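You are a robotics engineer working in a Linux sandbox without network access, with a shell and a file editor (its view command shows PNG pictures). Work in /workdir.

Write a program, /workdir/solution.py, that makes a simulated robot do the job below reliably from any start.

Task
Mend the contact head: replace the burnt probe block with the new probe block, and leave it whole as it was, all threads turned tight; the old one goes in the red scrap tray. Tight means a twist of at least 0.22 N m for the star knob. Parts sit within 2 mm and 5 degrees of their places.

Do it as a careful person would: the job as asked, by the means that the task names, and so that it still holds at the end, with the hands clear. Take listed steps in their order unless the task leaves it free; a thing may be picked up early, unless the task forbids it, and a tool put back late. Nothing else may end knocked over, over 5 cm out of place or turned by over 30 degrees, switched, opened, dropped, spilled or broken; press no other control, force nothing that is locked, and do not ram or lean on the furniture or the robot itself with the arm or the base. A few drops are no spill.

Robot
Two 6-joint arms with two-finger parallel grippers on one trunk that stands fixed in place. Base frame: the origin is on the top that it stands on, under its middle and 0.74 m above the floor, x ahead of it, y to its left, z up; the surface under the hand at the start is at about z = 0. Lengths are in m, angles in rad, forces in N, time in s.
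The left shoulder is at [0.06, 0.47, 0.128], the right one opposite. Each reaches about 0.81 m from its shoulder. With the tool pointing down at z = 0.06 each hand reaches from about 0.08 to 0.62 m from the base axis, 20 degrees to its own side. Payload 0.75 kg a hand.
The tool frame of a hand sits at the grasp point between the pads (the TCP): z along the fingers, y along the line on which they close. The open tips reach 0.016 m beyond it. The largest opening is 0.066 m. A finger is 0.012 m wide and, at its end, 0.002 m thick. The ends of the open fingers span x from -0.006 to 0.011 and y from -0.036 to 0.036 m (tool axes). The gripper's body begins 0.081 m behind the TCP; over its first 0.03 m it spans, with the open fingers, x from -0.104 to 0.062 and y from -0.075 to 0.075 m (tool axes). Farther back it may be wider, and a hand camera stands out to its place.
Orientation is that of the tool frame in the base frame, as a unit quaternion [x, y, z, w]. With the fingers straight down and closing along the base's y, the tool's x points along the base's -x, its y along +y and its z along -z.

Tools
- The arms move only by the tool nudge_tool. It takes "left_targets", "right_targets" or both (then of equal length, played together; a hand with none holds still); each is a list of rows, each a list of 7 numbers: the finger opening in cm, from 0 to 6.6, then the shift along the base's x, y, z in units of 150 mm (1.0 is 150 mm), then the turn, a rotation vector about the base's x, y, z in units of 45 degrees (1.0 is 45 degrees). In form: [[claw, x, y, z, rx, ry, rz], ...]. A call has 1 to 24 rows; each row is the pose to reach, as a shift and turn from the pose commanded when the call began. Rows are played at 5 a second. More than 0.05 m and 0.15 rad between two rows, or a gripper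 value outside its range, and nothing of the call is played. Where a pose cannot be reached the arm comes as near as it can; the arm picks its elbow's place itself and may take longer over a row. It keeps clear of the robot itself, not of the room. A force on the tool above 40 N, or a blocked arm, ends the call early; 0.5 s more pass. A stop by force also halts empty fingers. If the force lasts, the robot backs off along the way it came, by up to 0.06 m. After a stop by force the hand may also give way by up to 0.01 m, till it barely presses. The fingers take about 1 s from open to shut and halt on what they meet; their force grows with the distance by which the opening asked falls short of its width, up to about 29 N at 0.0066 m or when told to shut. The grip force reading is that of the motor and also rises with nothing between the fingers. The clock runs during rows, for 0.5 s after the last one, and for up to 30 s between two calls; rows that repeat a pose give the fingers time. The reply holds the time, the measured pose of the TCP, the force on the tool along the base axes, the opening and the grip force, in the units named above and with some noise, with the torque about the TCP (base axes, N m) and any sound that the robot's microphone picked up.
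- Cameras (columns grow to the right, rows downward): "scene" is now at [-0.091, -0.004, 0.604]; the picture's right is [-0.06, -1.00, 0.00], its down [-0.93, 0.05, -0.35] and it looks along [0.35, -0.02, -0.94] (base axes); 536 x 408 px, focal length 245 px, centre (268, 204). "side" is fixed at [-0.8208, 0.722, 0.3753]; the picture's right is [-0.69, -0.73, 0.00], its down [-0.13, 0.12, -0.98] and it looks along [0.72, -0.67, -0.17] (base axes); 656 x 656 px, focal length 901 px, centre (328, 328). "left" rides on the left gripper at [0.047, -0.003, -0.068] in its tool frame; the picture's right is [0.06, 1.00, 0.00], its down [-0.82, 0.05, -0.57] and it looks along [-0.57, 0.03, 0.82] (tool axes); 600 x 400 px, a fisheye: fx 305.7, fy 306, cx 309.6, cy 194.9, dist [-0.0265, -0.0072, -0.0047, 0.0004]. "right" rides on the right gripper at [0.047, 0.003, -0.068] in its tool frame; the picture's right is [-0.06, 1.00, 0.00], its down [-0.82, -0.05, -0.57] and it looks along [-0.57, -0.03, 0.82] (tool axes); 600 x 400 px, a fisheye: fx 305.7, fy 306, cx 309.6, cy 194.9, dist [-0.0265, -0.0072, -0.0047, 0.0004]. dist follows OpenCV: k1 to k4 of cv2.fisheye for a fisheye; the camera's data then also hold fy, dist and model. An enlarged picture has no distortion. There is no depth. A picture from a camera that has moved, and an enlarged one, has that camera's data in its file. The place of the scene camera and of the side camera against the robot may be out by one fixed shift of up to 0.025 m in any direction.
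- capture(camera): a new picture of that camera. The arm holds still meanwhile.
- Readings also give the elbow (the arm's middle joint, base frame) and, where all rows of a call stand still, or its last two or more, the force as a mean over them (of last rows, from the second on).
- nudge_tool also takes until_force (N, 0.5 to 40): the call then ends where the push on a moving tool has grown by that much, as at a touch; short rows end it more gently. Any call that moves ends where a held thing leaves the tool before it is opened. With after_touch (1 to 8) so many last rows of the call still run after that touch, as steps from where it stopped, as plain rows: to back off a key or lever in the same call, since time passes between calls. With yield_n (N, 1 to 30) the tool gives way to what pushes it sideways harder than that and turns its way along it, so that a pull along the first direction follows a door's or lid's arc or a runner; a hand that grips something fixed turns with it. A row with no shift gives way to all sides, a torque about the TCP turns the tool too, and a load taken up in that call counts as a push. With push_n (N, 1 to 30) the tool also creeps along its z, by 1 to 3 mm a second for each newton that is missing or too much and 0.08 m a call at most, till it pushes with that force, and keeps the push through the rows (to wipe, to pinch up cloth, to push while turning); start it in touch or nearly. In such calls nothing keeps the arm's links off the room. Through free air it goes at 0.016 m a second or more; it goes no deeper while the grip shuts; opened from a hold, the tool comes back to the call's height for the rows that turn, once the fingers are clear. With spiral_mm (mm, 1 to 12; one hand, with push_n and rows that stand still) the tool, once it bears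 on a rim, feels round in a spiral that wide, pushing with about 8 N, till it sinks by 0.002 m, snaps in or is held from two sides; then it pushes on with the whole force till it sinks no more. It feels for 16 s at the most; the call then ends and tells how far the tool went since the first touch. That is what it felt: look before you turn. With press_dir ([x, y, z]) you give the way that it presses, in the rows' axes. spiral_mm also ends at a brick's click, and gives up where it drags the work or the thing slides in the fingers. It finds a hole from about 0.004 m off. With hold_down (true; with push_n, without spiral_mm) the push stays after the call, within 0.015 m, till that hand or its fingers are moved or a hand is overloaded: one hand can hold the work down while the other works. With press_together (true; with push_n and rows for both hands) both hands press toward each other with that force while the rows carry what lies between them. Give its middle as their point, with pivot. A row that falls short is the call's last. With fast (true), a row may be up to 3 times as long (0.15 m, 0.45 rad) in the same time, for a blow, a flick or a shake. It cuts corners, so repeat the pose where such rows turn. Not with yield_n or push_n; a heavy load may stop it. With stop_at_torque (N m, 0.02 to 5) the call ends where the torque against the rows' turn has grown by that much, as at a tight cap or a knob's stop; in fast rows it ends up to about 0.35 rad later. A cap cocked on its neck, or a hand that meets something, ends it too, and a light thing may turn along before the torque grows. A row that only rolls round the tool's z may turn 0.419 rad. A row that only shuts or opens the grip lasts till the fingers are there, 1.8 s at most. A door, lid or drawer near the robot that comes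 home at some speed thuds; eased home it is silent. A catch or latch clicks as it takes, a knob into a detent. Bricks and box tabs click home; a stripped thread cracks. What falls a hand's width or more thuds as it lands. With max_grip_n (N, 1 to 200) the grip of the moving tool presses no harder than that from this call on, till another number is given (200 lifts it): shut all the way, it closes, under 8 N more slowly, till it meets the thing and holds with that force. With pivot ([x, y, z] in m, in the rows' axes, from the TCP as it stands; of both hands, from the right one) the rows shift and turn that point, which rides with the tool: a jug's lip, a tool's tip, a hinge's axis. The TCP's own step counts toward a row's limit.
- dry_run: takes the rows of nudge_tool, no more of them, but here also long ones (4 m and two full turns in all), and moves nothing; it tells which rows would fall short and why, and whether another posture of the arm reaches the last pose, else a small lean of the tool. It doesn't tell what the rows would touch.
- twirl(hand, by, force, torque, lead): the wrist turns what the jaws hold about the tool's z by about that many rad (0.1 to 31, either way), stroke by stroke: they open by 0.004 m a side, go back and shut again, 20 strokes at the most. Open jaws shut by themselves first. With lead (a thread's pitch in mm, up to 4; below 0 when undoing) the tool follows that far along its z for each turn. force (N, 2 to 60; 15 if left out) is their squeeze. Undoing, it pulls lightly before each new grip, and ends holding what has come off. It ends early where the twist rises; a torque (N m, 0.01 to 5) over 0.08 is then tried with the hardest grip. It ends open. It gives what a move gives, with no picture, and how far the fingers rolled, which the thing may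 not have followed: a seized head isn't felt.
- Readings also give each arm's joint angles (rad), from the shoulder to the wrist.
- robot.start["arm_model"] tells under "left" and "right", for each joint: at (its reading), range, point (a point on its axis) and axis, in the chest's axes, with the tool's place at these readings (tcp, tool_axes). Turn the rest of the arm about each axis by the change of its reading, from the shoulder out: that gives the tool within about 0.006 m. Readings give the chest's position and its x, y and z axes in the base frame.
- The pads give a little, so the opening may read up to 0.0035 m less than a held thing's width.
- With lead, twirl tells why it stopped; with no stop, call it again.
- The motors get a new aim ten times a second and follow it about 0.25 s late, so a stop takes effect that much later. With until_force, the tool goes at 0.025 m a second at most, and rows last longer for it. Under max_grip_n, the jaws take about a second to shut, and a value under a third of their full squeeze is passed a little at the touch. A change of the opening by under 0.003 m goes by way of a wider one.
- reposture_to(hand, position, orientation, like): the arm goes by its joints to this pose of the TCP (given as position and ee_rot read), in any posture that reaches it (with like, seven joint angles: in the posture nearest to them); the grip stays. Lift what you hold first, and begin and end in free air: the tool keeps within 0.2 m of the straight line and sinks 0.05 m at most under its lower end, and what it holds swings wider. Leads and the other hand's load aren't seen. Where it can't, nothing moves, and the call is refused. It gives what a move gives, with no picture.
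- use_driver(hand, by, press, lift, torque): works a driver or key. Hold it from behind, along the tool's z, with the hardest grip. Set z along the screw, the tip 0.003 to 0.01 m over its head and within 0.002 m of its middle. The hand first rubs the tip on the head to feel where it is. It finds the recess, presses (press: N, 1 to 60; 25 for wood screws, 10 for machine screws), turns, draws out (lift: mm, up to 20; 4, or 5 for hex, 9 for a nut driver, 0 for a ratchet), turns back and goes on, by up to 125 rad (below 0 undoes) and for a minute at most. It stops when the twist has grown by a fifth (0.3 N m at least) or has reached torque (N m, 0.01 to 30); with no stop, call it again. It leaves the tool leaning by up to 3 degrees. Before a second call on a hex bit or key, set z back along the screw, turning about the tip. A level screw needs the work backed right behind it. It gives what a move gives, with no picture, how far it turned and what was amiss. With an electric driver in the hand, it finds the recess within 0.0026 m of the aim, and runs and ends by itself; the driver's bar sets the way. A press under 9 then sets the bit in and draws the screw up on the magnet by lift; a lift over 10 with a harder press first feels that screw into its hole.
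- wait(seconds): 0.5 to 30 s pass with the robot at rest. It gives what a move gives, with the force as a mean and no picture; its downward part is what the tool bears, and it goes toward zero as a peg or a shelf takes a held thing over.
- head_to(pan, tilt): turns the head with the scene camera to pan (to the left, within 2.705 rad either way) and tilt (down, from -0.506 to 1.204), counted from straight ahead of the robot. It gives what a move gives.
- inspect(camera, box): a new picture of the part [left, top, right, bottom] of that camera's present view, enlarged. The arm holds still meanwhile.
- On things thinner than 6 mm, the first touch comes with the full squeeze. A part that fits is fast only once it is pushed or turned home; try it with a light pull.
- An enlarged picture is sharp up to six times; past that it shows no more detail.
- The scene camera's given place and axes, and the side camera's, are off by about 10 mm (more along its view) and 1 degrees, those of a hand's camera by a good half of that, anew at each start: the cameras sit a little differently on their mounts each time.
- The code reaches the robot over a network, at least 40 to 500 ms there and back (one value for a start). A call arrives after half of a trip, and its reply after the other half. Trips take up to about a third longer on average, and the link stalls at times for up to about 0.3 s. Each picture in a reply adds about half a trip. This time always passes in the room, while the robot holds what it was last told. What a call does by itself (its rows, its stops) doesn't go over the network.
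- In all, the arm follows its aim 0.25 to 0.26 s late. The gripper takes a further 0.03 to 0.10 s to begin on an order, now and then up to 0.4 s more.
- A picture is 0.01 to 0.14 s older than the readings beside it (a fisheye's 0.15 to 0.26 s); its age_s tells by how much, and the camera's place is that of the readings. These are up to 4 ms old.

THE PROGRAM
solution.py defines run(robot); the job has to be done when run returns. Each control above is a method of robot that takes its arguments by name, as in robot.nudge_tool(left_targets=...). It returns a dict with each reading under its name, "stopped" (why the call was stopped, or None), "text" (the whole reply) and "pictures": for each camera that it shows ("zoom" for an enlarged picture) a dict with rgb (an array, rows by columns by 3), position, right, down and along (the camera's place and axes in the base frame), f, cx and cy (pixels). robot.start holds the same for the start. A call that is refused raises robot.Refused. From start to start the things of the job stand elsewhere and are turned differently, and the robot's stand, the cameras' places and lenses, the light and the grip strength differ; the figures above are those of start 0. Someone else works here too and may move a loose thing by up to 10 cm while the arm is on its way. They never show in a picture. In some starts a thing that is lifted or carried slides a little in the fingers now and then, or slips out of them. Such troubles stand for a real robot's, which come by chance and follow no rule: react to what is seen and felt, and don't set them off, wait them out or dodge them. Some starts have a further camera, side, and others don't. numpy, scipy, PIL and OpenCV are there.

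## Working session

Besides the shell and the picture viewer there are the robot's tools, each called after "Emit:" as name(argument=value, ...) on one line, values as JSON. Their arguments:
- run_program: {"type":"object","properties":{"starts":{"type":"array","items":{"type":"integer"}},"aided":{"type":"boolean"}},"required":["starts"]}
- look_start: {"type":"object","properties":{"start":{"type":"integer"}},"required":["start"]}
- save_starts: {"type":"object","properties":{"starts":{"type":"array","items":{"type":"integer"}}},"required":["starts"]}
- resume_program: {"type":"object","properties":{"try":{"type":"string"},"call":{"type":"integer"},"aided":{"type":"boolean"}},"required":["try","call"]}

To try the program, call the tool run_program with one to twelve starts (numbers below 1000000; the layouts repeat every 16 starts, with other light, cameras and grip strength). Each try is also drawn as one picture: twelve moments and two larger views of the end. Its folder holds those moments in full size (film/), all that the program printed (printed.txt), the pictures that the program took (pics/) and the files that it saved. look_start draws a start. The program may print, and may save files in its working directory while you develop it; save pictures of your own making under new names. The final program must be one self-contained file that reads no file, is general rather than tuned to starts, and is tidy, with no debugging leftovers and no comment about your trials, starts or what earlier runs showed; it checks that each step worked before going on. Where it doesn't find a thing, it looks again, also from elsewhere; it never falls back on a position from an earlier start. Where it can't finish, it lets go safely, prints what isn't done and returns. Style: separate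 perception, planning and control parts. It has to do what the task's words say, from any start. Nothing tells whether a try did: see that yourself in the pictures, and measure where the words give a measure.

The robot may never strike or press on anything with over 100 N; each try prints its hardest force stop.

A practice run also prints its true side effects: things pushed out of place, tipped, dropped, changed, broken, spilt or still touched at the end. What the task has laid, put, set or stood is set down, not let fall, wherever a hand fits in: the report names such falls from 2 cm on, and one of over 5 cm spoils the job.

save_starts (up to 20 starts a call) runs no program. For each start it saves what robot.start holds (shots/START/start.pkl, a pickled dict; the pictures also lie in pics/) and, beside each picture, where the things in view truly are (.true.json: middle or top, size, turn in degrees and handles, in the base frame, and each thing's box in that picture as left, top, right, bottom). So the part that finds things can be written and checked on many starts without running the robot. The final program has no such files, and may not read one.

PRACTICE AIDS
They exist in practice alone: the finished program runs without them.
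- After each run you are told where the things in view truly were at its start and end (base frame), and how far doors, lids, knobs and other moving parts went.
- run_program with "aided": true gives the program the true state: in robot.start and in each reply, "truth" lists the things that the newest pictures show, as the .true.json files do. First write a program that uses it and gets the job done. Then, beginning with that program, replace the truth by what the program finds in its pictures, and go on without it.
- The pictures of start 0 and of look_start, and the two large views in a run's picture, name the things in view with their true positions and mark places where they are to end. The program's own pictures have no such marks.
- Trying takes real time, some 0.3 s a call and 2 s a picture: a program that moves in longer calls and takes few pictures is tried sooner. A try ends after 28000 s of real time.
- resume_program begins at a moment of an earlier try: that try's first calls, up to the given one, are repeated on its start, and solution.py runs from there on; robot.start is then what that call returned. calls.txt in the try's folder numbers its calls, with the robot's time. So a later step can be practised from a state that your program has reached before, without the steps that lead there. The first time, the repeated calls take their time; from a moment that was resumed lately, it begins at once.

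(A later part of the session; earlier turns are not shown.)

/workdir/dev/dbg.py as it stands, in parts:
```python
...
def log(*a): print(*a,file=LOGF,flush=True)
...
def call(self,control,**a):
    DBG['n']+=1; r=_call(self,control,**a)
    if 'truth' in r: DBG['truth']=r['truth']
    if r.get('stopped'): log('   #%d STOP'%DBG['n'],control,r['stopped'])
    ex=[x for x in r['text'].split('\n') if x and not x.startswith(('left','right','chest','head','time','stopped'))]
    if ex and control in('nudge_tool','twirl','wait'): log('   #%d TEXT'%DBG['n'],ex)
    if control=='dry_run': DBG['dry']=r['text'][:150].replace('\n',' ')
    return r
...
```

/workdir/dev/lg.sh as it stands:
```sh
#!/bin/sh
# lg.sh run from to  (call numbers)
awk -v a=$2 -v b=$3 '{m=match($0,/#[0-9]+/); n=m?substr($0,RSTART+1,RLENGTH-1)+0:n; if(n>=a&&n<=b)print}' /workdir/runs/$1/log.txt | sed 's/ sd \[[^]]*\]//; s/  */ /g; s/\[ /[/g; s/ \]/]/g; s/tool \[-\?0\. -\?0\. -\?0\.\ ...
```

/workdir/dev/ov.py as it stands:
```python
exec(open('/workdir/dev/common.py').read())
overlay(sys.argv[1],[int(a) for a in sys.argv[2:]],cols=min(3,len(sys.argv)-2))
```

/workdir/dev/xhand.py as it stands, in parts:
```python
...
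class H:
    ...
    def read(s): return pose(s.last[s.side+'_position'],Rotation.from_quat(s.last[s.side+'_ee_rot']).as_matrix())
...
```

View /workdir/runs/028_start41/film.png

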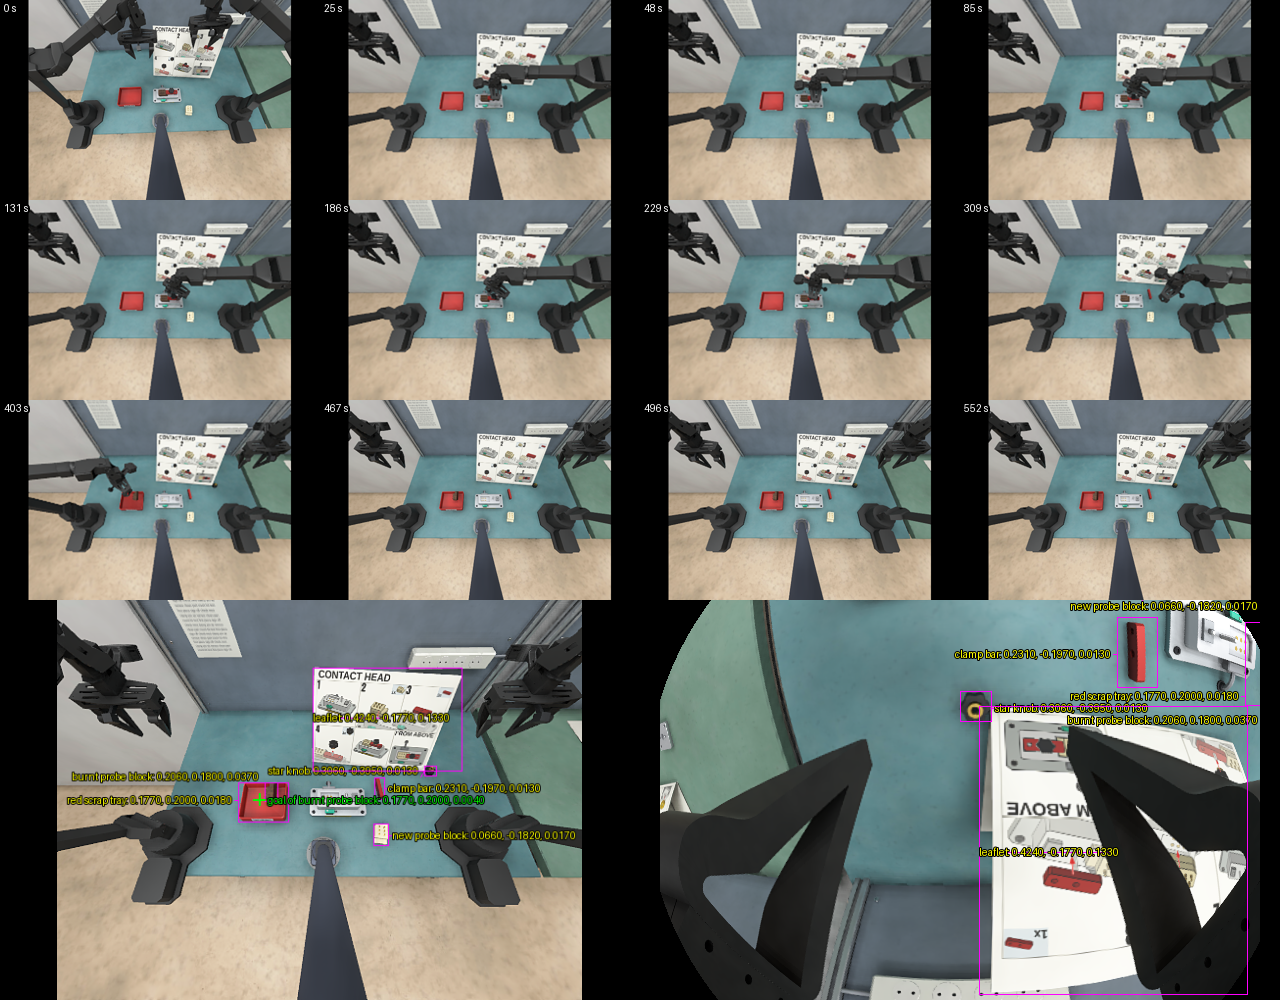

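```bash
cd /workdir; for r in 44 38; do grep "DROP\|TROUBLE" runs/028_start$r/log.txt | cut -c1-160; done; echo; grep -n "recognise\|cannot reach" runs/028_start44/log.txt | cut -c1-200 | awk 'NR>3' | uniq -f3 | head -40
```

```text
#177 DROP star knob at [ 59.9 -15.5  88.1] [ -0.2   0.  -31.1]
#178 TROUBLE the star knob slipped out of the fingers
#220 TROUBLE no way was found to grip the clamp bar
#258 DROP clamp bar at [ 57.6 -30.8  99.3] [  0.3  -0.1 -18.9]
#259 TROUBLE the clamp bar slipped out of the fingers
#303 DROP burnt probe block at [ -0.8 231.3  69.5] [-0.3  0.1  0. ]
#304 TROUBLE the burnt probe block slipped out of the fingers
#367 TROUBLE no way was found to grip the clamp bar
#381 TROUBLE no way was found to grip the clamp bar
#392 TROUBLE no way was found to grip the clamp bar
#403 TROUBLE no way was found to grip the clamp bar
#414 TROUBLE no way was found to grip the clamp bar
#425 TROUBLE no way was found to grip the clamp bar
#436 TROUBLE no way was found to grip the clamp bar
#447 TROUBLE no way was found to grip the clamp bar
#221 DROP clamp bar at [ -3.6 -46.9  96.3] [-0.2  0.1 -0.3]
#222 TROUBLE the clamp bar slipped out of the fingers
#270 DROP burnt probe block at [ -0.7 254.1  67.9] [-0.2  0.1 -0.1]
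#271 TROUBLE the burnt probe block slipped out of the fingers
#290 TROUBLE the new probe block is not where it was
#311 TROUBLE the new probe block is not where it was
#367 DROP new probe block at [ 48.  -51.8  71.5] [-0.   0.3 27.9]
#368 TROUBLE the new probe block slipped out of the fingers
#433 TROUBLE the new probe block is not where it was
#450 TROUBLE the new probe block is not where it was
#467 TROUBLE the new probe block is not where it was
#483 TROUBLE the new probe block is not where it was
#499 TROUBLE the new probe block is not where it was

8:   #11 recognise new probe block 0.99 324 mid [  95. -234.   11.] y65 t1 true [  92. -225.   17.] y65 t0
97:   #183 recognise star knob 0.37 36 mid [ 117. -615.   21.] y-161 t88 true [341.  64.  15.] y99 t54
99:   #184 recognise star knob 0.85 93 mid [341.  61.  12.] y-79 t53 true [341.  64.  15.] y99 t54
103:   #190 recognise star knob 0.96 109 mid [341.  62.  14.] y163 t52 true [341.  64.  15.] y99 t54
107:   #191 cannot reach [179.2 -78.1  66. ] [ 0.  -0.  90.6] right hand would fall short: row 1 (row 1: the arm is stretched; short by 0.008 m and 0.0 
108:   #192 cannot reach [179.2 -78.1  60. ] [ 0.  -0.  90.6] right hand would fall short: row 1 (row 1: the arm is stretched; short by 0.008 m and 0.0 
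109:   #193 cannot reach [179.2 -76.3  65. ] [-9.5  9.4 90.2] right hand would fall short: row 1 (row 1: the arm is stretched; short by 0.008 m and 0.0 
110:   #194 cannot reach [179.3 -80.1  66.6] [ 9.5 -9.4 90.2] right hand would fall short: row 1 (row 1: the arm is stretched; short by 0.008 m and 0.0 
111:   #195 cannot reach [179.2 -75.5  62.9] [-9.5  9.4 90.2] right hand would fall short: row 1 (row 1: the arm is stretched; short by 0.008 m and 0.0 
112:   #196 cannot reach [179.3 -80.9  64.5] [ 9.5 -9.4 90.2] right hand would fall short: row 1 (row 1: the arm is stretched; short by 0.008 m and 0.0 
113:   #197 cannot reach [179.3 -86.1  66. ] [  0.    0.  -89.4] right hand would fall short: row 1 (row 1: the arm is stretched; short by 0.008 m and 0.0 
114:   #198 cannot reach [ 179.5 -102.1   63. ] [ 0.  -0.  90.6] right hand would fall short: row 1 (row 1: the arm is stretched; short by 0.008 m and 0.0 
115:   #199 cannot reach [179.  -52.1  63. ] [ 0.  -0.  90.6] right hand would fall short: row 1 (row 1: the arm is stretched; short by 0.008 m and 0.0 
116:   #200 cannot reach [179.3 -86.1  60. ] [  0.    0.  -89.4] right hand would fall short: row 1 (row 1: the arm is stretched; short by 0.008 m and 0.0 
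117:   #201 cannot reach [179.2 -74.8  63.6] [-18.9  18.8  89.1] right hand would fall short: row 1 (row 1: the arm is stretched; short by 0.008 m and 0.0 
118:   #202 cannot reach [179.3 -82.1  66.8] [ 18.9 -18.8  89.1] right hand would fall short: row 1 (row 1: the arm is stretched; short by 0.008 m and 0.0 
119:   #203 cannot reach [179.3 -87.9  65. ] [  9.4   9.5 -89.1] right hand would fall short: row 1 (row 1: the arm is stretched; short by 0.008 m and 0.0 
120:   #204 cannot reach [179.3 -84.2  66.6] [ -9.4  -9.5 -89.1] right hand would fall short: row 1 (row 1: the arm is stretched; short by 0.008 m and 0.0 
121:   #205 cannot reach [ 179.5 -100.3   62. ] [-9.5  9.4 90.2] right hand would fall short: row 1 (row 1: the arm is stretched; short by 0.008 m and 0.0 
122:   #206 cannot reach [ 179.5 -104.1   63.6] [ 9.5 -9.4 90.2] right hand would fall short: row 1 (row 1: the arm is stretched; short by 0.008 m and 0.0 
123:   #207 cannot reach [179.  -50.3  62. ] [-9.5  9.4 90.2] right hand would fall short: row 1 (row 1: the arm is stretched; short by 0.008 m and 0.0 
124:   #208 cannot reach [179.  -54.1  63.6] [ 9.5 -9.4 90.2] right hand would fall short: row 1 (row 1: the arm is stretched; short by 0.008 m and 0.0 
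125:   #209 cannot reach [ 179.6 -110.1   63. ] [  0.    0.  -89.4] right hand would fall short: row 1 (row 1: the arm is stretched; short by 0.008 m and 0.0 
126:   #210 cannot reach [179.1 -60.1  63. ] [  0.    0.  -89.4] right hand would fall short: row 1 (row 1: the arm is stretched; short by 0.008 m and 0.0 
127:   #211 cannot reach [179.2 -73.2  61.2] [-18.9  18.8  89.1] right hand would fall short: row 1 (row 1: the arm is stretched; short by 0.008 m and 0.0 
128:   #212 cannot reach [179.3 -83.8  64.5] [ 18.9 -18.8  89.1] right hand would fall short: row 1 (row 1: the arm is stretched; short by 0.008 m and 0.0 
129:   #213 cannot reach [179.2 -73.6  61.9] [-28.4  28.1  87.3] right hand would fall short: row 1, 2, 11, 12 (row 1: the arm is stretched; short by 0.008
130:   #214 cannot reach [179.3 -84.2  66.6] [ 28.4 -28.1  87.3] right hand would fall short: row 1 (row 1: the arm is stretched; short by 0.008 m and 0.0 
131:   #215 cannot reach [179.3 -88.7  62.9] [  9.4   9.5 -89.1] right hand would fall short: row 1 (row 1: the arm is stretched; short by 0.008 m and 0.0 
132:   #216 cannot reach [179.3 -83.3  64.5] [ -9.4  -9.5 -89.1] right hand would fall short: row 1 (row 1: the arm is stretched; short by 0.008 m and 0.0 
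133:   #217 cannot reach [179.4 -89.4  63.6] [ 18.7  18.9 -88. ] right hand would fall short: row 1 (row 1: the arm is stretched; short by 0.008 m and 0.0 
134:   #218 cannot reach [179.3 -82.1  66.8] [-18.7 -18.9 -88. ] right hand would fall short: row 1 (row 1: the arm is stretched; short by 0.008 m and 0.0 
135:   #219 cannot reach [179.4 -98.8  60.6] [-18.9  18.8  89.1] right hand would fall short: row 1 (row 1: the arm is stretched; short by 0.008 m and 0.0 
136:   #220 cannot reach [ 179.5 -106.1   63.8] [ 18.9 -18.8  89.1] right hand would fall short: row 1 (row 1: the arm is stretched; short by 0.008 m and 0.0 
143:   #225 recognise clamp bar 0.89 173 mid [179. -81.  55.] y1 t3 true [180. -77.  54.] y0 t0
148:   #231 recognise clamp bar 0.92 179 mid [179. -81.  55.] y0 t1 true [180. -77.  54.] y0 t0
170:   #264 recognise clamp bar 0.88 177 mid [376. -96.  10.] y12 t91 true [374. -93.  13.] y11 t90
174:   #269 recognise clamp bar 0.86 167 mid [373. -93.  12.] y11 t90 true [374. -93.  13.] y11 t90
203:   #309 recognise burnt probe block 0.98 212 mid [161. 163.  19.] y-80 t90 true [162. 167.  24.] y-83 t90
207:   #315 recognise burnt probe block 0.78 161 mid [162. 164.  23.] y-82 t91 true [162. 167.  24.] y-83 t90
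```

View /workdir/runs/028_start44/film.png

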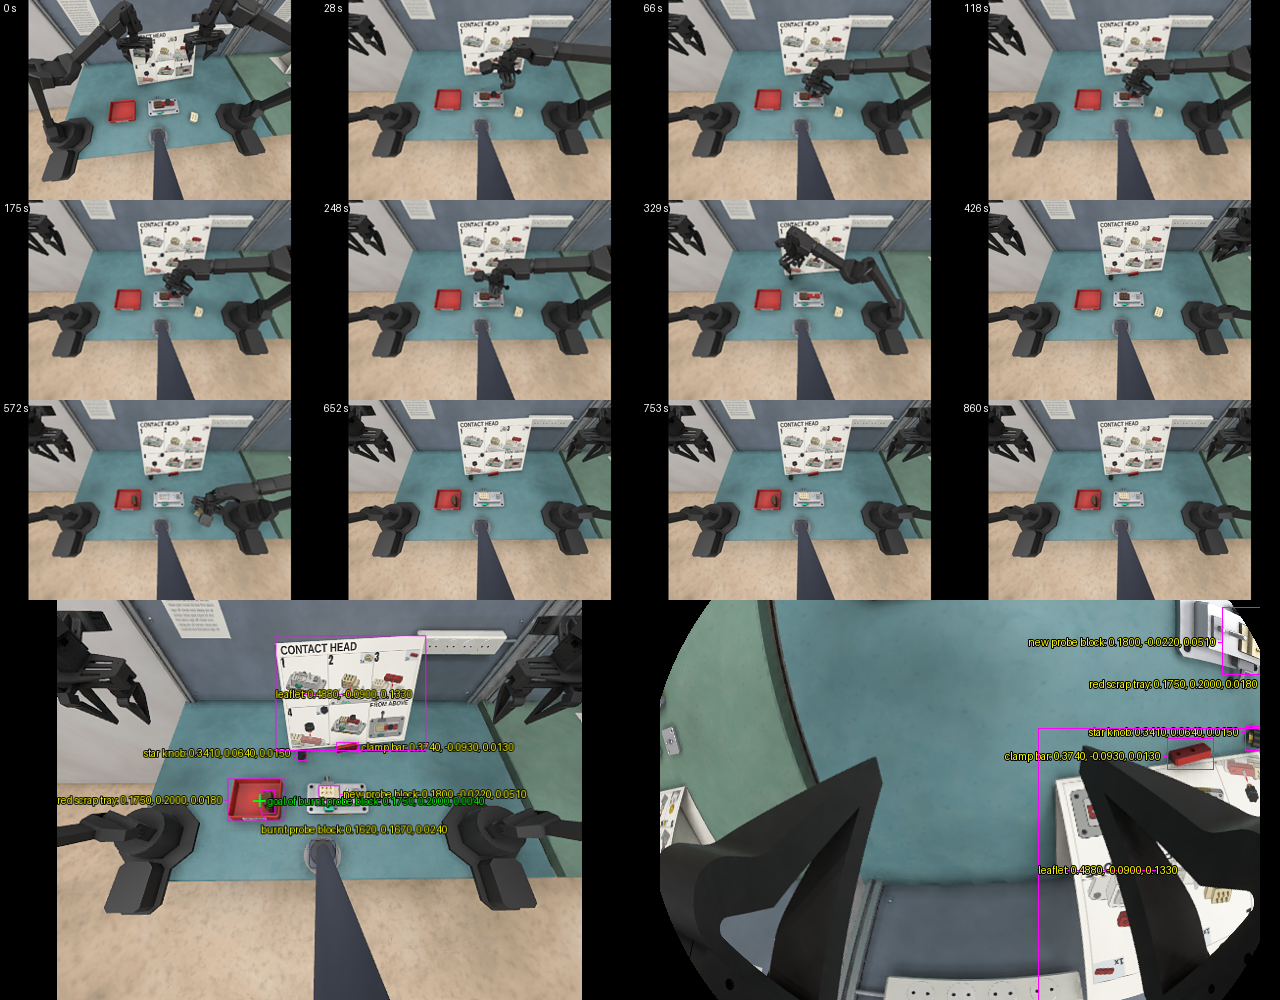

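```bash
cd /workdir; dev/lg.sh 028_start44 364 382; echo; dev/lg.sh 028_start38 284 312 | grep -v "sight head"; echo; dev/lg.sh 028_start38 366 451| grep -v "sight head" | grep "recog\|sight\|TROUB\|DROP\|travel" | cut -c1-170
```

```text
#366 withdraw [-1.3 60. 96.2] [1. -0.3 90.4] F[0. -0.2 -2.] w61.2 g0 true [180. -22. 51.] y0 t0
 #367 sight head True 1.00 276 tool [0.2 0. 0.2] [-0.1 -0. -0.] 
 #367 sight new True 0.92 311 tool [-0. 0. 0.1] [-0.1 -0. -0.] at [-0.1 52.3 34.1] [-0.3 0.1 0.1] true [180. -22. 51.] y0 t0
#367 SNAP step 5
#367 >> put_on clamp bar t=604 real=713
#367 >> pick clamp bar t=604 real=713
#367 TROUBLE no way was found to grip the clamp bar
#369 SNAP step 5
#369 >> put_on clamp bar t=608 real=717
#369 >> search clamp bar t=608 real=717
#373 travel [58.2 -322.3 278.5] [0.2 0. -0.4] F[0.8 0.9 1.2] w61.2 g0 true [374. -93. 13.] y11 t90
 #375 match 0.90 True
 #375 recognise clamp bar 0.87 176 mid [376. -96. 11.] y12 t91 true [374. -93. 13.] y11 t90
#375 >> search_for clamp bar t=615 real=732
#380 travel [168. -47.9 139.3] [0.3 0. 44.7] F[-1.8 -3. -0.9] w65.7 g0 true [374. -93. 13.] y11 t90
 #381 match 0.88 True
 #381 recognise clamp bar 0.86 168 mid [371. -94. 12.] y-167 t90 true [374. -93. 13.] y11 t90
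#381 >> pick clamp bar t=631 real=770
#381 TROUBLE no way was found to grip the clamp bar
#381 SNAP step 5
#381 >> put_on clamp bar t=631 real=772
#381 >> search clamp bar t=631 real=772

#284 >> pick new probe block t=331 real=418
#289 travel [123.5 69.4 72.8] [0.4 -1.9 169.3] F[-1.6 -3.2 0.] w65.7 g0 true [287. 76. 17.] y76 t0
 #290 sight new False 0.00 0  at [129.7 68.4 -7.8] [0.2 -1.4 78.6] true [287. 76. 17.] y76 t0
 #290 match 0.84 True
 #290 recognise new probe block 0.88 56 mid [297. 77. 27.] y-106 t92 true [287. 76. 17.] y76 t0
#290 TROUBLE the new probe block is not where it was
#292 SNAP step 4
#292 >> put_on new probe block t=360 real=459
 #293 cannot reach [291.6 77.8 40.8] [-2.3 -36.1 -14.1] right hand would fall short: row 21 (row 21: the arm is stretched; short by 0.011 m and 0.
 #294 cannot reach [285.4 79.5 36.1] [-51.7 3.3 157.8] right hand would fall short: row 9, 10 (row 9: the arm is stretched; short by 0.016 m and 
 #295 cannot reach [293.6 77.3 41.] [-0.8 -24.1 -14.2] right hand would fall short: row 20, 21 (row 20: the arm is stretched; short by 0.006 m an
 #296 cannot reach [286.6 79.1 37.7] [-34.9 1.1 162.2] right hand would fall short: row 7, 8 (row 7: the arm is stretched; short by 0.019 m and 0
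 #297 cannot reach [295.6 76.8 40.8] [0.7 -12.2 -14.1] right hand would fall short: row 19, 20, 21, 22 (row 19: the arm is stretched; short by 0.
 #298 cannot reach [288. 78.7 39.1] [-17.7 -1. 165.] right hand would fall short: row 7, 8, 9 (row 7: the arm is stretched; short by 0.025 m an
 #299 cannot reach [297.5 76.3 40.1] [2.2 -0.3 -13.9] right hand would fall short: row 14, 15, 16, 17, 18, 19, 20, 21, 22 (row 14: the arm is st
 #300 cannot reach [289.8 78.2 40.1] [-0.4 -3.1 166.1] right hand would fall short: row 6, 7, 8, 9 (row 6: the arm is stretched; short by 0.011 m
 #301 cannot reach [291.7 77.8 40.8] [17. -5.2 165.4] right hand would fall short: row 6, 7, 8, 9, 10, 11 (row 6: the arm is stretched; short by
 #302 cannot reach [293.6 77.3 41.] [34.3 -7.3 163.1] right hand would fall short: row 5, 6, 7, 8, 9, 10, 11, 12 (row 5: the arm is stretched; s
#305 travel [63.2 -324.8 285.9] [0.4 -0.9 -0.2] F[1.3 0.6 0.7] w65.7 g0 true [287. 76. 17.] y76 t0
#305 >> pick new probe block t=367 real=467
#310 travel [85.9 156.9 97.] [-2. -36.4 -13.6] F[-0.8 2.2 -0.1] w65.9 g0 true [287. 76. 17.] y76 t0
 #311 sight new False 0.23 69  at [130.2 148.3 31.2] [66.2 -80.6 -78.8] true [287. 76. 17.] y76 t0
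 #311 match 0.98 True
 #311 recognise new probe block 0.92 303 mid [288. 74. 18.] y76 t0 true [287. 76. 17.] y76 t0
#311 TROUBLE the new probe block is not where it was

#367 DROP new probe block at [48. -51.8 71.5] [-0. 0.3 27.9]
#368 TROUBLE the new probe block slipped out of the fingers
#371 travel [60.4 -322.3 279.4] [0.5 0.2 0.5] F[-0.2 0.9 -1.4] w19.9 g0 true [342. -75. 20.] y-58 t90
 #373 recognise new probe block 0.96 171 mid [348. -78. 14.] y-59 t89 true [342. -75. 20.] y-58 t90
#378 travel [140.5 -29.8 140.3] [0.2 0.1 45.9] F[-1.2 -2.8 -1.2] w66.1 g0 true [342. -75. 20.] y-58 t90
 #379 recognise new probe block 0.89 219 mid [345. -75. 19.] y-60 t89 true [342. -75. 20.] y-58 t90
#383 travel [145.9 32.2 78.8] [-36.7 24.6 116.8] F[-1.4 -1.5 1.] w66.1 g0 true [342. -75. 20.] y-58 t90
 #384 sight new True 0.82 159 tool [-0.1 -0.9 -0.6] [-0.1 0.6 -0.3] at [154.7 15.2 20.6] [44.3 79.7 -43.9] true [342. -75. 20.] y-58 t90
 #388 sight new True 0.79 158 tool [0.4 0.9 -0.2] [-0.2 -0.1 0.2] at [154. 13.9 20.7] [46. 80.7 -44.2] true [342. -75. 20.] y-58 t90
 #394 sight new True 0.84 181 tool [0. -0.2 0.1] [0.1 -0.1 -0.] at [153.9 14.3 20.2] [45.1 80.7 -45.] true [342. -75. 20.] y-58 t90
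#409 travel [-27. -151.6 87.6] [-43.9 16.6 130.6] F[0.4 0.7 0.8] w59.1 g32 | load [-24.8 -205.7 33.6] [33.8 84.2 -34.4] true [165. -238. 67.] y-44 t91
 #427 sight new True 0.84 173 tool [1. -0.9 -2.9] [-0.6 0.1 -0.1] at [-25.2 -153.4 20.5] [34.5 84.2 -33.5] true [165. -239. 20.] y-45 t90
#432 travel [-2.6 -176.9 86.4] [42.9 -18.2 131.5] F[0.8 1.1 -0.1] w66.2 g0 true [165. -239. 20.] y-45 t90
 #433 sight new False 0.63 229  at [-25.2 -153.4 20.5] [34.5 84.2 -33.5] true [165. -239. 20.] y-45 t90
 #433 recognise new probe block 0.65 237 mid [163. -247. 11.] y-48 t88 true [165. -239. 20.] y-45 t90
 #433 recognise new probe block 0.27 41 mid [-28. -139. 24.] y-103 t161 true [165. -239. 20.] y-45 t90
 #433 recognise new probe block 0.66 240 mid [163. -247. 11.] y-49 t88 true [165. -239. 20.] y-45 t90
#433 TROUBLE the new probe block is not where it was
#437 travel [62.8 -322.7 282.2] [1.7 -2.9 0.5] F[-1.1 -0.5 -1.4] w66.2 g0 true [165. -239. 20.] y-45 t90
 #439 recognise new probe block 0.85 177 mid [164. -239. 20.] y-45 t88 true [165. -239. 20.] y-45 t90
#443 travel [-39.2 -195.9 143.] [0.8 0.3 44.4] F[0.5 0.7 1.9] w66.2 g0 true [165. -239. 20.] y-45 t90
 #444 recognise new probe block 0.87 206 mid [165. -239. 10.] y-46 t89 true [165. -239. 20.] y-45 t90
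#449 travel [0.7 -174.3 75.1] [44.4 -13.2 130.4] F[0.8 0.4 -0.4] w66.2 g0 true [165. -239. 20.] y-45 t90
 #450 sight new False 0.71 257  at [-27. -154.2 9.9] [31.7 85.7 -35.8] true [165. -239. 20.] y-45 t90
 #450 recognise new probe block 0.71 258 mid [166. -244. 14.] y-47 t88 true [165. -239. 20.] y-45 t90
 #450 recognise new probe block 0.22 28 mid [-25. -87. 18.] y170 t178 true [165. -239. 20.] y-45 t90
 #450 recognise new probe block 0.71 257 mid [166. -244. 14.] y-47 t88 true [165. -239. 20.] y-45 t90
#450 TROUBLE the new probe block is not where it was
```

```bash
cd /workdir; dev/lg.sh 028_start38 432 451| grep "match" | cut -c1-170; python3 dev/ov.py 028_start38 433 450 290
```

```text
 #433 match 0.60 False
 #433 match 0.67 False
 #433 match 0.61 False
 #439 match 0.99 True
 #444 match 0.89 True
 #450 match 0.66 False
 #450 match 0.82 False
 #450 match 0.66 False
```

View /tmp/m.png

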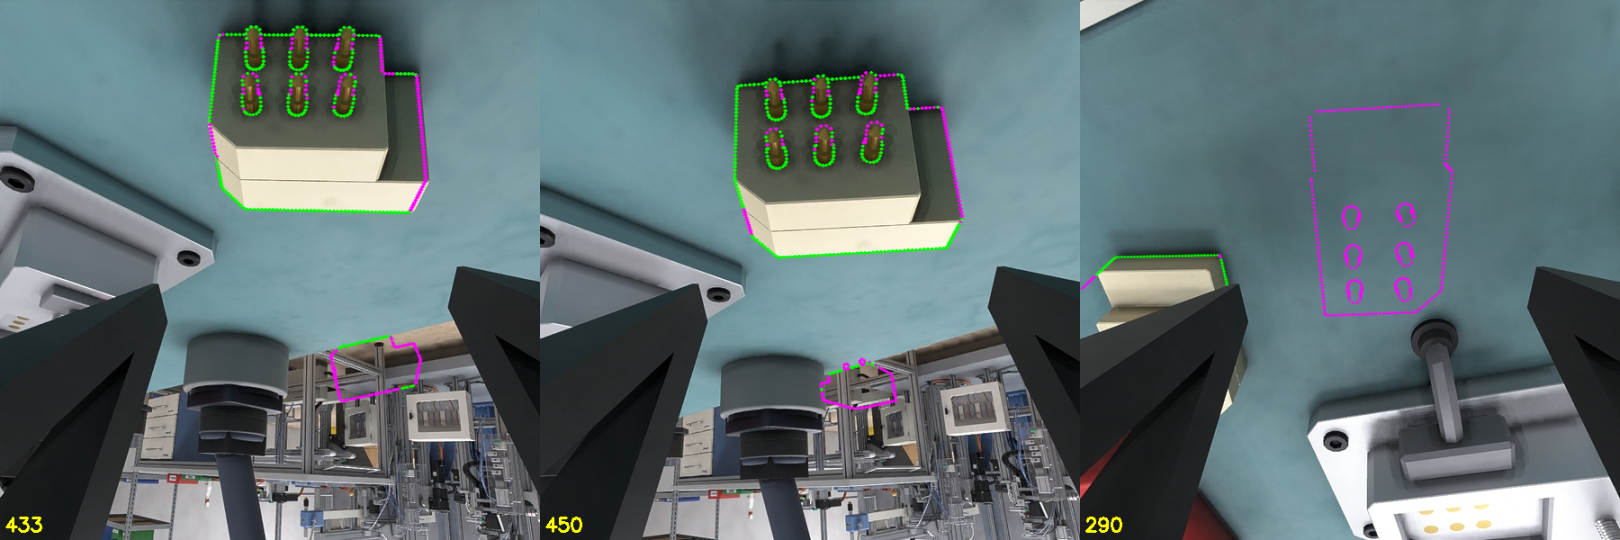

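```bash
cd /workdir; for r in 42 43 45 46; do echo "== $r"; grep "sight bar True" runs/028_start$r/log.txt | sed 's/.*true//' | awk '{print $NF}' | uniq | tr '\n' ' '; echo; done; grep -n "STOP" runs/028_start45/log.txt | grep -v "torque\|twist" | cut -c1-200; cat dev/offl.py
```

```text
== 42
t0 
== 43
t0 
== 45
t0 t180 t90 t0 
== 46
t0 
306:   #635 STOP nudge_tool stopped in row 1 (right hand): the force on the tool passed its limit at 49 N (the readings are from after the stop); the commanded pose is now the measured one
308:   #636 STOP nudge_tool stopped in row 1 (right hand): the force on the tool passed its limit at 54 N (the readings are from after the stop); the commanded pose is now the measured one
# offline job from a snapshot: job=offline(run,call)
import os
exec(open('/workdir/dev/common.py').read())
_fmt=fmt
_cwd=os.getcwd(); os.chdir('/tmp'); exec(open('/workdir/dev/dbg.py').read()); os.chdir(_cwd); fmt=_fmt
class Fake:
    class Refused(Exception): pass
def offline(run,n):
    r=Fake(); r.start=pickle.load(open('/workdir/shots/%d/start.pkl'%(int(run.split('start')[1])%16),'rb'))
    job=Job(r); blob=[s for s in pickle.load(open(f'/workdir/runs/{run}/snaps.pkl','rb')) if s[0]==n][0][2]
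    d=_named(job)
    class U(pickle.Unpickler):
        def persistent_load(s,k): return d[k]
        def find_class(s,m,nm): return globals()[nm] if nm in ('Grasp',) else super().find_class(m,nm)
    for o,st in zip(_state(job),U(_io.BytesIO(blob)).load()): o.__dict__.update(st)
    return job
```

```bash
cd /workdir; dev/lg.sh 028_start45 470 720 | grep -v "sight head\|load True\|match" | cut -c1-215
```

```text
#473 advance=1 [-28.7 -239.7 20.5] [0.8 -35.8 1.1] F[-0.7 -3.6 9.4] w24.8 g33 | load [-0.8 -239.3 -47.] [0.2 -0.1 90.6] true [128. -266. 6.] y90 t179
#473 >> release t=508 real=647
#479 withdraw [-48.5 -235.4 48.7] [1.6 -36. 2.] F[0.4 -0.6 -2.1] w46.8 g0 true [128. -266. 6.] y90 t180
 #480 sight bar True 0.88 169 tool [0.1 -0.2 -1.6] [0.4 -0.2 0.1] at [-0.9 -238.7 0.] [0. -0. 90.3] true [128. -266. 6.] y90 t180
#480 >> pick clamp bar t=513 real=654
#487 travel [-0. -234.9 60.8] [0.3 1.2 -179.3] F[0. -0.2 0.8] w49.9 g0 true [128. -266. 6.] y90 t180
 #488 sight bar True 0.94 188 tool [-1.5 2.4 3.6] [-1.3 -0.4 -0.2] at [0.5 -240.8 0.] [0. -0. 90.5] true [128. -266. 6.] y90 t180
 #492 sight bar True 0.94 186 tool [0.6 0.3 -0.2] [-0.1 -0.2 -0.] at [-0.7 -241.3 0.] [0. -0. 90.6] true [128. -266. 6.] y90 t180
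#495 advance=0 [-0.5 -240.7 18.3] [-0.3 -0. -179.3] F[-2.2 0.2 7.3] w49.9 g0 true [128. -266. 6.] y90 t180
 #496 sight bar True 0.94 187 tool [0.1 -0. -0.2] [-0. -0.1 -0.] at [-1.1 -241.1 0.] [0. -0. 90.7] true [128. -266. 6.] y90 t180
#497 shut_on [-0.1 -242.5 17.9] [-0.1 -0.4 -179.2] F[-1.8 -1.3 9.] w25.2 g33 true [128. -267. 6.] y90 t180
#502 draw_up=1 [-0.7 -241.9 37.3] [-0.1 -0.1 -179.] F[-0.7 -0.4 -2.7] w25.2 g33 | load [-1.7 -242. -28.6] [-0. 0. 91.] true [127. -267. 26.] y90 t180
#503 >> stand_aside t=534 real=682
#507 travel [0.4 -237.3 61.7] [0.2 -1.7 154.4] F[-1.2 -0.6 -0.8] w25.2 g33 | load [0.1 -237. 8.5] [-95.1 151.6 1.1] true [128. -263. 50.] y63 t179
#508 >> set_down t=537 real=688
#514 advance=0 [0.7 -238.9 24.1] [0.9 -0.1 153.9] F[-0.1 0.1 0.9] w25.2 g33 | load [0.4 -238.7 -28.9] [94.9 -152.9 0.1] true [129. -264. 12.] y63 t179
#518 advance=1 [0.3 -238.8 18.1] [1.2 -0.6 154.2] F[-0.8 -2.7 14.6] w25.2 g34 | load [-0. -238.6 -34.9] [-95.2 152.7 0.5] true [129. -264. 6.] y63 t180
#518 >> release t=545 real=696
#524 withdraw [1. -236.4 53.2] [1.2 -1.1 153.9] F[-0.4 -0.3 -1.] w47.1 g0 true [129. -264. 6.] y63 t180
 #525 sight bar True 0.84 167 tool [-0.4 -0.2 -0.1] [-0. 0. 0.] at [0.7 -238.2 12.2] [-94.5 152.5 0.5] true [129. -264. 6.] y63 t180
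#525 >> pick clamp bar t=551 real=703
#529 travel [-19.9 -225.4 71.3] [-47.8 9.3 147.] F[-0.2 -2.2 0.4] w50.1 g0 true [129. -264. 6.] y63 t180
 #530 sight bar True 0.92 183 tool [0.1 -1. -1.3] [0.2 0.4 -0.1] at [0.4 -235.8 14.1] [-93.7 151.8 -4.8] true [129. -264. 6.] y63 t180
 #533 sight bar True 0.94 188 tool [0. -0.1 1.4] [-0.1 -0.3 -0.] at [0.2 -235.6 13.4] [-94.5 152.8 -3.6] true [129. -264. 6.] y63 t180
#540 advance=1 [-6.3 -231.7 17.7] [-50.4 12.8 146.4] F[-7.1 2.2 14.9] w50.3 g1 true [129. -264. 6.] y63 t180
 #541 sight bar True 0.95 189 tool [0.2 -0.1 -0.2] [-0. 0. -0.] at [-0.4 -235.1 13.7] [-94.5 152. -4.2] true [129. -264. 6.] y63 t180
#542 shut_on [-6.4 -234.7 17.3] [-50.5 13.6 146.2] F[-6.2 -2.4 16.3] w25.3 g33 true [128. -266. 6.] y63 t180
#547 draw_up=1 [-6.4 -234.6 36.6] [-50.7 13.5 146.4] F[0.5 -0.3 -3.] w25.3 g32 | load [-1.4 -237.1 -14.9] [-94.6 152.4 -4.8] true [128. -266. 25.] y63 t180
#548 >> stand_aside t=567 real=724
#553 travel [-22.4 -231.1 91.1] [-21.7 -53.3 -39.1] F[0.3 -2.9 -0.2] w25.3 g34 | load [-19.5 -233.8 37.9] [82.4 36.1 36.5] true [110. -265. 80.] y60 t86
#554 >> set_down t=578 real=743
#559 advance=0 [-17.7 -234. 53.8] [-20.5 -49.3 -40.5] F[-0.4 0.4 -0.4] w25.3 g33 | load [-15.6 -236.2 -0.3] [84.5 36.1 35.5] true [114. -268. 42.] y129 t90
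#563 advance=1 [-18.6 -233.6 48.6] [-20.1 -49.9 -39.7] F[-0.3 1.8 10.6] w25.3 g33 | load [-16.4 -235.8 -5.5] [84. 36.5 36.4] true [113. -267. 37.] y114 t90
#563 >> release t=585 real=752
#569 withdraw [-40.2 -214.2 68.3] [-20.1 -49.3 -40.] F[0.8 -2. 0.2] w47.6 g0 true [114. -267. 37.] y-132 t90
 #570 sight bar True 0.94 187 tool [0.5 -0. -2.8] [0.3 -0. -0.] at [-16.8 -235.9 40.2] [83.8 37.3 35.9] true [114. -267. 37.] y-132 t90
#570 >> pick clamp bar t=591 real=758
#577 travel [10.5 -261.6 107.] [44. -15.4 131.5] F[0.9 -0.4 -1.5] w50.2 g0 true [114. -267. 37.] y-132 t90
 #578 sight bar True 0.90 197 tool [1.2 3.2 6.1] [0.5 1.2 -0.3] at [-17.4 -237.7 40.2] [84.9 35.7 37.] true [114. -267. 37.] y-132 t90
 #582 sight bar True 0.92 200 tool [0.4 0.3 -0.5] [-0. -0. -0.1] at [-18.1 -238.1 40.1] [84.9 35.8 36.9] true [114. -267. 37.] y-132 t90
#589 advance=0 [-10.8 -245.7 45.6] [42.3 -18.5 131.2] F[1. -0.4 0.6] w50.2 g0 true [114. -267. 37.] y-132 t90
 #590 sight bar True 0.89 177 tool [0.5 0.3 -0.6] [0.1 0.2 0.] at [-18.6 -238.9 40.3] [85.6 36. 36.9] true [114. -267. 37.] y-132 t90
#593 shut_on [-10.7 -246.6 44.9] [43.5 -18.5 130.7] F[1.3 1.9 0.3] w25.5 g32 true [114. -267. 37.] y-88 t90
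#597 draw_up=1 [-9.9 -246.6 64.4] [43. -19. 130.6] F[-0.5 -0.2 -2.3] w25.5 g33 | load [-17.8 -238.9 11.8] [85.7 35.3 36.9] true [114. -267. 57.] y127 t90
#598 >> stand_aside t=617 real=789
#603 travel [-15.8 -235.5 65.4] [-45.3 18. 129.2] F[0.3 -2.5 -0.7] w25.5 g33 | load [-14.4 -236.7 5.5] [14.7 6. 45.5] true [111. -271. 54.] y45 t14
#604 >> set_down t=622 real=796
#609 advance=0 [-16.1 -235.7 31.3] [-43.8 17.6 129.2] F[0.2 0.1 0.4] w25.5 g34 | load [-15.1 -236.6 -28.4] [15.1 6.1 44.9] true [111. -270. 20.] y45 t15
#612 advance=1 [-15.4 -236.6 26.3] [-43.8 17.6 129.7] F[-1.4 1.7 8.2] w25.5 g33 | load [-14.4 -237.5 -33.4] [15.1 6.3 45.3] true [112. -271. 15.] y45 t15
#612 >> release t=629 real=803
#618 withdraw [-30.8 -222.2 52.4] [-43.5 17.6 129.8] F[-0.2 0. -2.3] w47.5 g0 true [113. -272. 6.] y45 t0
 #619 sight bar True 0.96 191 tool [0.7 -0.2 6.] [1.3 1. -0.] at [-14.1 -238.6 0.] [-0. -0. 46.2] true [113. -272. 6.] y45 t0
#619 >> pick clamp bar t=634 real=809
#623 travel [-16.5 -234.3 62.] [0.4 -0.5 136.6] F[0.7 2.8 0.8] w50.4 g0 true [113. -272. 6.] y45 t0
 #624 sight bar True 0.96 190 tool [-1.3 2.3 -7.6] [-3.8 -2.3 -0.] at [-13.1 -240.8 0.] [-0. -0. 46.3] true [113. -272. 6.] y45 t0
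 #627 sight bar True 0.95 188 tool [0.2 0.1 1.4] [0.4 0.2 0.] at [-13.5 -241.7 0.] [-0. -0. 46.2] true [113. -272. 6.] y45 t0
#631 advance=1 [-12.5 -241.4 19.8] [-0.1 0.2 136.] F[1.1 -4.4 23.] w50.8 g1 true [113. -272. 6.] y45 t0
 #632 sight bar True 0.94 188 tool [0. -0.3 -1.2] [0.3 -0. -0.] at [-13.9 -240.9 0.] [-0. -0. 46.3] true [113. -272. 6.] y45 t0
 #635 STOP nudge_tool stopped in row 1 (right hand): the force on the tool passed its limit at 49 N (the readings are from after the stop); the commanded pose is now the measured one
 #635 TEXT ['stops so far: 1, the hardest at 49 N']
 #636 STOP nudge_tool stopped in row 1 (right hand): the force on the tool passed its limit at 54 N (the readings are from after the stop); the commanded pose is now the measured one
 #636 TEXT ['stops so far: 2, the hardest at 54 N']
#636 TROUBLE the fingers did not shut well on the clamp bar
 #637 TEXT ['stops so far: 2, the hardest at 54 N']
 #638 TEXT ['stops so far: 2, the hardest at 54 N']
#638 SNAP step 5
#638 >> put_on clamp bar t=648 real=830
#638 >> pick clamp bar t=648 real=830
 #640 TEXT ['stops so far: 2, the hardest at 54 N']
 #642 TEXT ['stops so far: 2, the hardest at 54 N']
 #643 TEXT ['stops so far: 2, the hardest at 54 N']
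#643 travel [-14.8 -242.3 60.9] [0.2 -0.3 136.] F[-1.4 -1.8 0.2] w50.2 g0 true [109. -275. 6.] y45 t0
 #644 sight bar True 0.96 190 tool [0.3 0.6 0.1] [-0. 0.1 0.1] at [-15.4 -243.8 0.] [-0. -0. 45.8] true [109. -275. 6.] y45 t0
 #646 TEXT ['stops so far: 2, the hardest at 54 N']
 #647 TEXT ['stops so far: 2, the hardest at 54 N']
 #648 sight bar True 0.95 189 tool [0.4 0. 0.] [0.1 0.1 -0.] at [-17.4 -244. 0.] [-0. -0. 45.9] true [109. -275. 6.] y45 t0
 #649 TEXT ['stops so far: 2, the hardest at 54 N']
 #650 TEXT ['stops so far: 2, the hardest at 54 N']
 #651 TEXT ['stops so far: 2, the hardest at 54 N']
#651 advance=0 [-17.6 -243.3 18.8] [-0. 0.1 136.] F[1.1 -0.3 9.7] w50.0 g0 true [109. -275. 6.] y45 t0
 #652 sight bar True 0.95 190 tool [-0.1 -0.1 -0.7] [0. -0. -0.] at [-16.9 -243.7 0.] [-0. -0. 46.2] true [109. -275. 6.] y45 t0
 #653 TEXT ['stops so far: 2, the hardest at 54 N']
#653 shut_on [-19.5 -244.9 17.8] [0.3 0.6 136.] F[-1.6 -2.5 10.4] w25.1 g33 true [107. -277. 6.] y45 t0
 #654 TEXT ['stops so far: 2, the hardest at 54 N']
 #655 TEXT ['stops so far: 2, the hardest at 54 N']
 #656 TEXT ['stops so far: 2, the hardest at 54 N']
 #657 TEXT ['stops so far: 2, the hardest at 54 N']
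 #658 TEXT ['stops so far: 2, the hardest at 54 N']
#658 draw_up=1 [-19.7 -244.7 37.6] [0.3 0.6 136.4] F[0.4 -1.1 -2.1] w25.1 g33 | load [-19.1 -245.5 -28.2] [-0.2 0.5 46.4] true [106. -277. 26.] y45 t0
#659 >> insert t=662 real=888
 #661 TEXT ['stops so far: 2, the hardest at 54 N']
 #662 TEXT ['stops so far: 2, the hardest at 54 N']
#662 travel [2.9 -1. 111.7] [0. -0.6 90.5] F[-0.7 -4. -1.] w25.1 g33 | load [3.1 -2.1 46.7] [-0.4 -0.4 0.5] true [129. -36. 101.] y0 t1
 #664 TEXT ['stops so far: 2, the hardest at 54 N']
 #666 TEXT ['stops so far: 2, the hardest at 54 N']
 #667 TEXT ['stops so far: 2, the hardest at 54 N']
 #668 TEXT ['stops so far: 2, the hardest at 54 N']
 #670 TEXT ['stops so far: 2, the hardest at 54 N']
 #671 TEXT ['stops so far: 2, the hardest at 54 N']
 #672 TEXT ['stops so far: 2, the hardest at 54 N']
 #673 TEXT ['stops so far: 2, the hardest at 54 N']
 #674 TEXT ['stops so far: 2, the hardest at 54 N']
 #675 TEXT ['stops so far: 2, the hardest at 54 N']
 #676 TEXT ['stops so far: 2, the hardest at 54 N']
 #677 TEXT ['stops so far: 2, the hardest at 54 N']
 #678 TEXT ['stops so far: 2, the hardest at 54 N']
 #679 TEXT ['stops so far: 2, the hardest at 54 N']
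 #680 TEXT ['stops so far: 2, the hardest at 54 N']
 #681 TEXT ['stops so far: 2, the hardest at 54 N']
 #682 TEXT ['stops so far: 2, the hardest at 54 N']
 #683 TEXT ['stops so far: 2, the hardest at 54 N']
 #684 TEXT ['stops so far: 2, the hardest at 54 N']
 #685 TEXT ['stops so far: 2, the hardest at 54 N']
 #686 TEXT ['stops so far: 2, the hardest at 54 N']
 #687 TEXT ['stops so far: 2, the hardest at 54 N']
#687 advance=1 [0. 1.4 65.3] [0.7 -0.9 90.] F[-0.8 -2.8 10.7] w25.1 g33 | load [0.1 0.3 0.4] [0.1 -0.1 0.] true [130. -27. 54.] y0 t0
#688 >> release t=686 real=928
 #689 TEXT ['stops so far: 2, the hardest at 54 N']
 #690 TEXT ['stops so far: 2, the hardest at 54 N']
 #691 TEXT ['stops so far: 2, the hardest at 54 N']
 #692 TEXT ['stops so far: 2, the hardest at 54 N']
 #693 TEXT ['stops so far: 2, the hardest at 54 N']
 #694 TEXT ['stops so far: 2, the hardest at 54 N']
#694 withdraw [-1. 1.8 98.2] [0.8 -0.4 89.9] F[0.4 -0.2 -2.6] w47.3 g0 true [130. -27. 54.] y0 t0
 #695 sight bar True 0.92 166 tool [-0. 0. -0.2] [-0. 0. 0.] at [0.1 0.5 48.8] [1. -0.3 -0.2] true [130. -27. 54.] y0 t0
#695 SNAP step 6
#695 >> put_on star knob t=691 real=937
#695 >> pick star knob t=691 real=937
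 #697 TEXT ['stops so far: 2, the hardest at 54 N']
 #699 TEXT ['stops so far: 2, the hardest at 54 N']
 #700 TEXT ['stops so far: 2, the hardest at 54 N']
#700 travel [-28.3 -130.6 75.1] [0.3 -0.7 90.8] F[0.7 2.3 0.3] w55.3 g0 true [100. -157. 13.] y-120 t0
 #701 sight knob True 0.93 97 tool [-0. 0.1 -0.5] [-0. -0. 0.] at [-28.3 -133.9 -0.] [-0. -0. 0.5] true [100. -157. 13.] y-120 t0
 #703 TEXT ['stops so far: 2, the hardest at 54 N']
 #704 TEXT ['stops so far: 2, the hardest at 54 N']
 #705 sight knob True 0.91 95 tool [0. -0. -0.1] [0. -0. -0.] at [-28.5 -133.8 -0.] [-0. -0. 0.6] true [100. -157. 13.] y-120 t0
 #706 TEXT ['stops so far: 2, the hardest at 54 N']
 #707 TEXT ['stops so far: 2, the hardest at 54 N']
 #708 TEXT ['stops so far: 2, the hardest at 54 N']
#708 advance=0 [-28.4 -128.8 26.1] [0.1 -0.2 90.6] F[1. 0.2 2.7] w55.3 g0 true [100. -157. 13.] y-120 t0
 #709 sight knob True 0.85 87 tool [0. -0. -0.3] [0.1 -0.3 -0.] at [-28.8 -133.6 -0.] [-0. -0. 0.8] true [100. -157. 13.] y-120 t0
 #710 TEXT ['stops so far: 2, the hardest at 54 N']
#710 shut_on [-28. -129.3 25.1] [-0. -0.5 90.6] F[-0.7 -0.1 5.1] w30.1 g33 true [100. -157. 13.] y-120 t0
 #711 TEXT ['stops so far: 2, the hardest at 54 N']
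 #712 TEXT ['stops so far: 2, the hardest at 54 N']
 #713 TEXT ['stops so far: 2, the hardest at 54 N']
 #714 TEXT ['stops so far: 2, the hardest at 54 N']
 #715 TEXT ['stops so far: 2, the hardest at 54 N']
#715 draw_up=1 [-27.7 -128.1 43.7] [0.2 -0.9 90.6] F[0.9 0.5 -2.6] w30.1 g33 | load [-27.5 -132.2 -41.4] [0.4 -0.4 0.6] true [101. -156. 31.] y-120 t0
#716 >> insert t=707 real=963
 #718 TEXT ['stops so far: 2, the hardest at 54 N']
#718 DROP star knob at [-18.1 -88. 60.1] [0.3 0. 0.6]
 #719 TEXT ['stops so far: 2, the hardest at 54 N']
#719 TROUBLE the star knob slipped out of the fingers
 #720 TEXT ['stops so far: 2, the hardest at 54 N']
```

```bash
cd /workdir; sed -i "s/if x and not x.startswith(('left','right','chest','head','time','stopped'))/if x and not x.startswith(('left','right','chest','head','time','stopped','stops so'))/" dev/dbg.py; python3 - <<'E'
import re,glob
for f in sorted(glob.glob('runs/01[78]*/log.txt')+glob.glob('runs/02[678]*/log.txt')):
    L=open(f).read().split('\n'); out=[]; part=None
    for i,l in enumerate(L):
        if '>> pick' in l: part=l.split('pick ')[1][:5]; adv=None
        m=re.match(r'#\d+ (advance=\d|shut_on) \[([^\]]*)\] \[([^\]]*)\] F\[([^\]]*)\]',l)
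        if m and part:
            z=float(m[2].split()[2]); F=float(m[4].split()[2]); r=[float(x) for x in m[3].split()]
            if m[1]!='shut_on': adv=(m[1][-1],z,F)
            else:
                if part=='clamp' and z<30 and adv and abs(r[0])+abs(r[1])<8: out.append('%s z%.1f F%.0f>z%.1f F%.0f'%(*adv,z,F))
                part=None
    if out: print(f[5:-8],' | '.join(out))
E
```

```text
017_start1 0 z17.9 F1>z17.1 F6
017_start2 0 z17.2 F1>z17.0 F0
017_start3 0 z19.1 F0>z18.7 F7
017_start4 0 z17.7 F10>z17.5 F7
017_start5 0 z18.5 F1>z16.9 F7
018_start0 0 z17.3 F5>z17.2 F1
018_start10 1 z19.4 F11>z16.7 F12
018_start11 0 z17.9 F1>z17.0 F5
018_start12 0 z19.1 F8>z17.7 F7
018_start13 0 z17.2 F0>z17.1 F1
018_start14 0 z17.7 F6>z16.8 F7
018_start15 0 z17.3 F9>z17.2 F4
018_start27 0 z18.5 F8>z17.6 F9
018_start6 1 z19.4 F19>z17.4 F17
018_start7 0 z17.1 F1>z16.8 F4
018_start8 0 z17.7 F2>z16.8 F8
018_start9 0 z17.8 F2>z16.7 F1
026_start32 0 z17.6 F1>z17.2 F4
026_start34 1 z19.7 F14>z18.3 F16 | 0 z18.3 F1>z18.0 F8 | 0 z18.8 F10>z17.9 F15
026_start35 0 z17.8 F3>z17.0 F3
026_start37 0 z18.6 F1>z17.2 F6 | 0 z16.6 F1>z17.0 F0
027_start33 0 z18.4 F1>z17.4 F3 | 0 z18.4 F1>z17.7 F4
027_start38 0 z19.0 F5>z19.1 F12 | 0 z18.7 F6>z19.1 F16
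027_start39 0 z18.6 F9>z17.3 F7
027_start41 0 z18.5 F9>z17.2 F15 | 0 z17.4 F7>z17.3 F8
027_start43 0 z18.4 F1>z18.1 F4 | 0 z18.0 F9>z17.8 F6
027_start44 0 z18.0 F2>z17.3 F5
027_start45 0 z19.0 F2>z17.7 F2 | 0 z19.0 F1>z18.1 F12 | 0 z18.3 F4>z17.8 F12
027_start46 0 z18.6 F8>z16.8 F10 | 1 z19.7 F11>z17.9 F8 | 0 z17.0 F3>z16.9 F4
028_start42 0 z22.2 F0>z21.4 F6
028_start43 1 z20.1 F12>z18.2 F15 | 0 z18.3 F6>z17.4 F7
028_start45 0 z17.7 F1>z17.8 F2 | 0 z18.3 F7>z17.9 F9 | 0 z18.8 F10>z17.8 F10
028_start46 0 z18.9 F9>z16.9 F10
```

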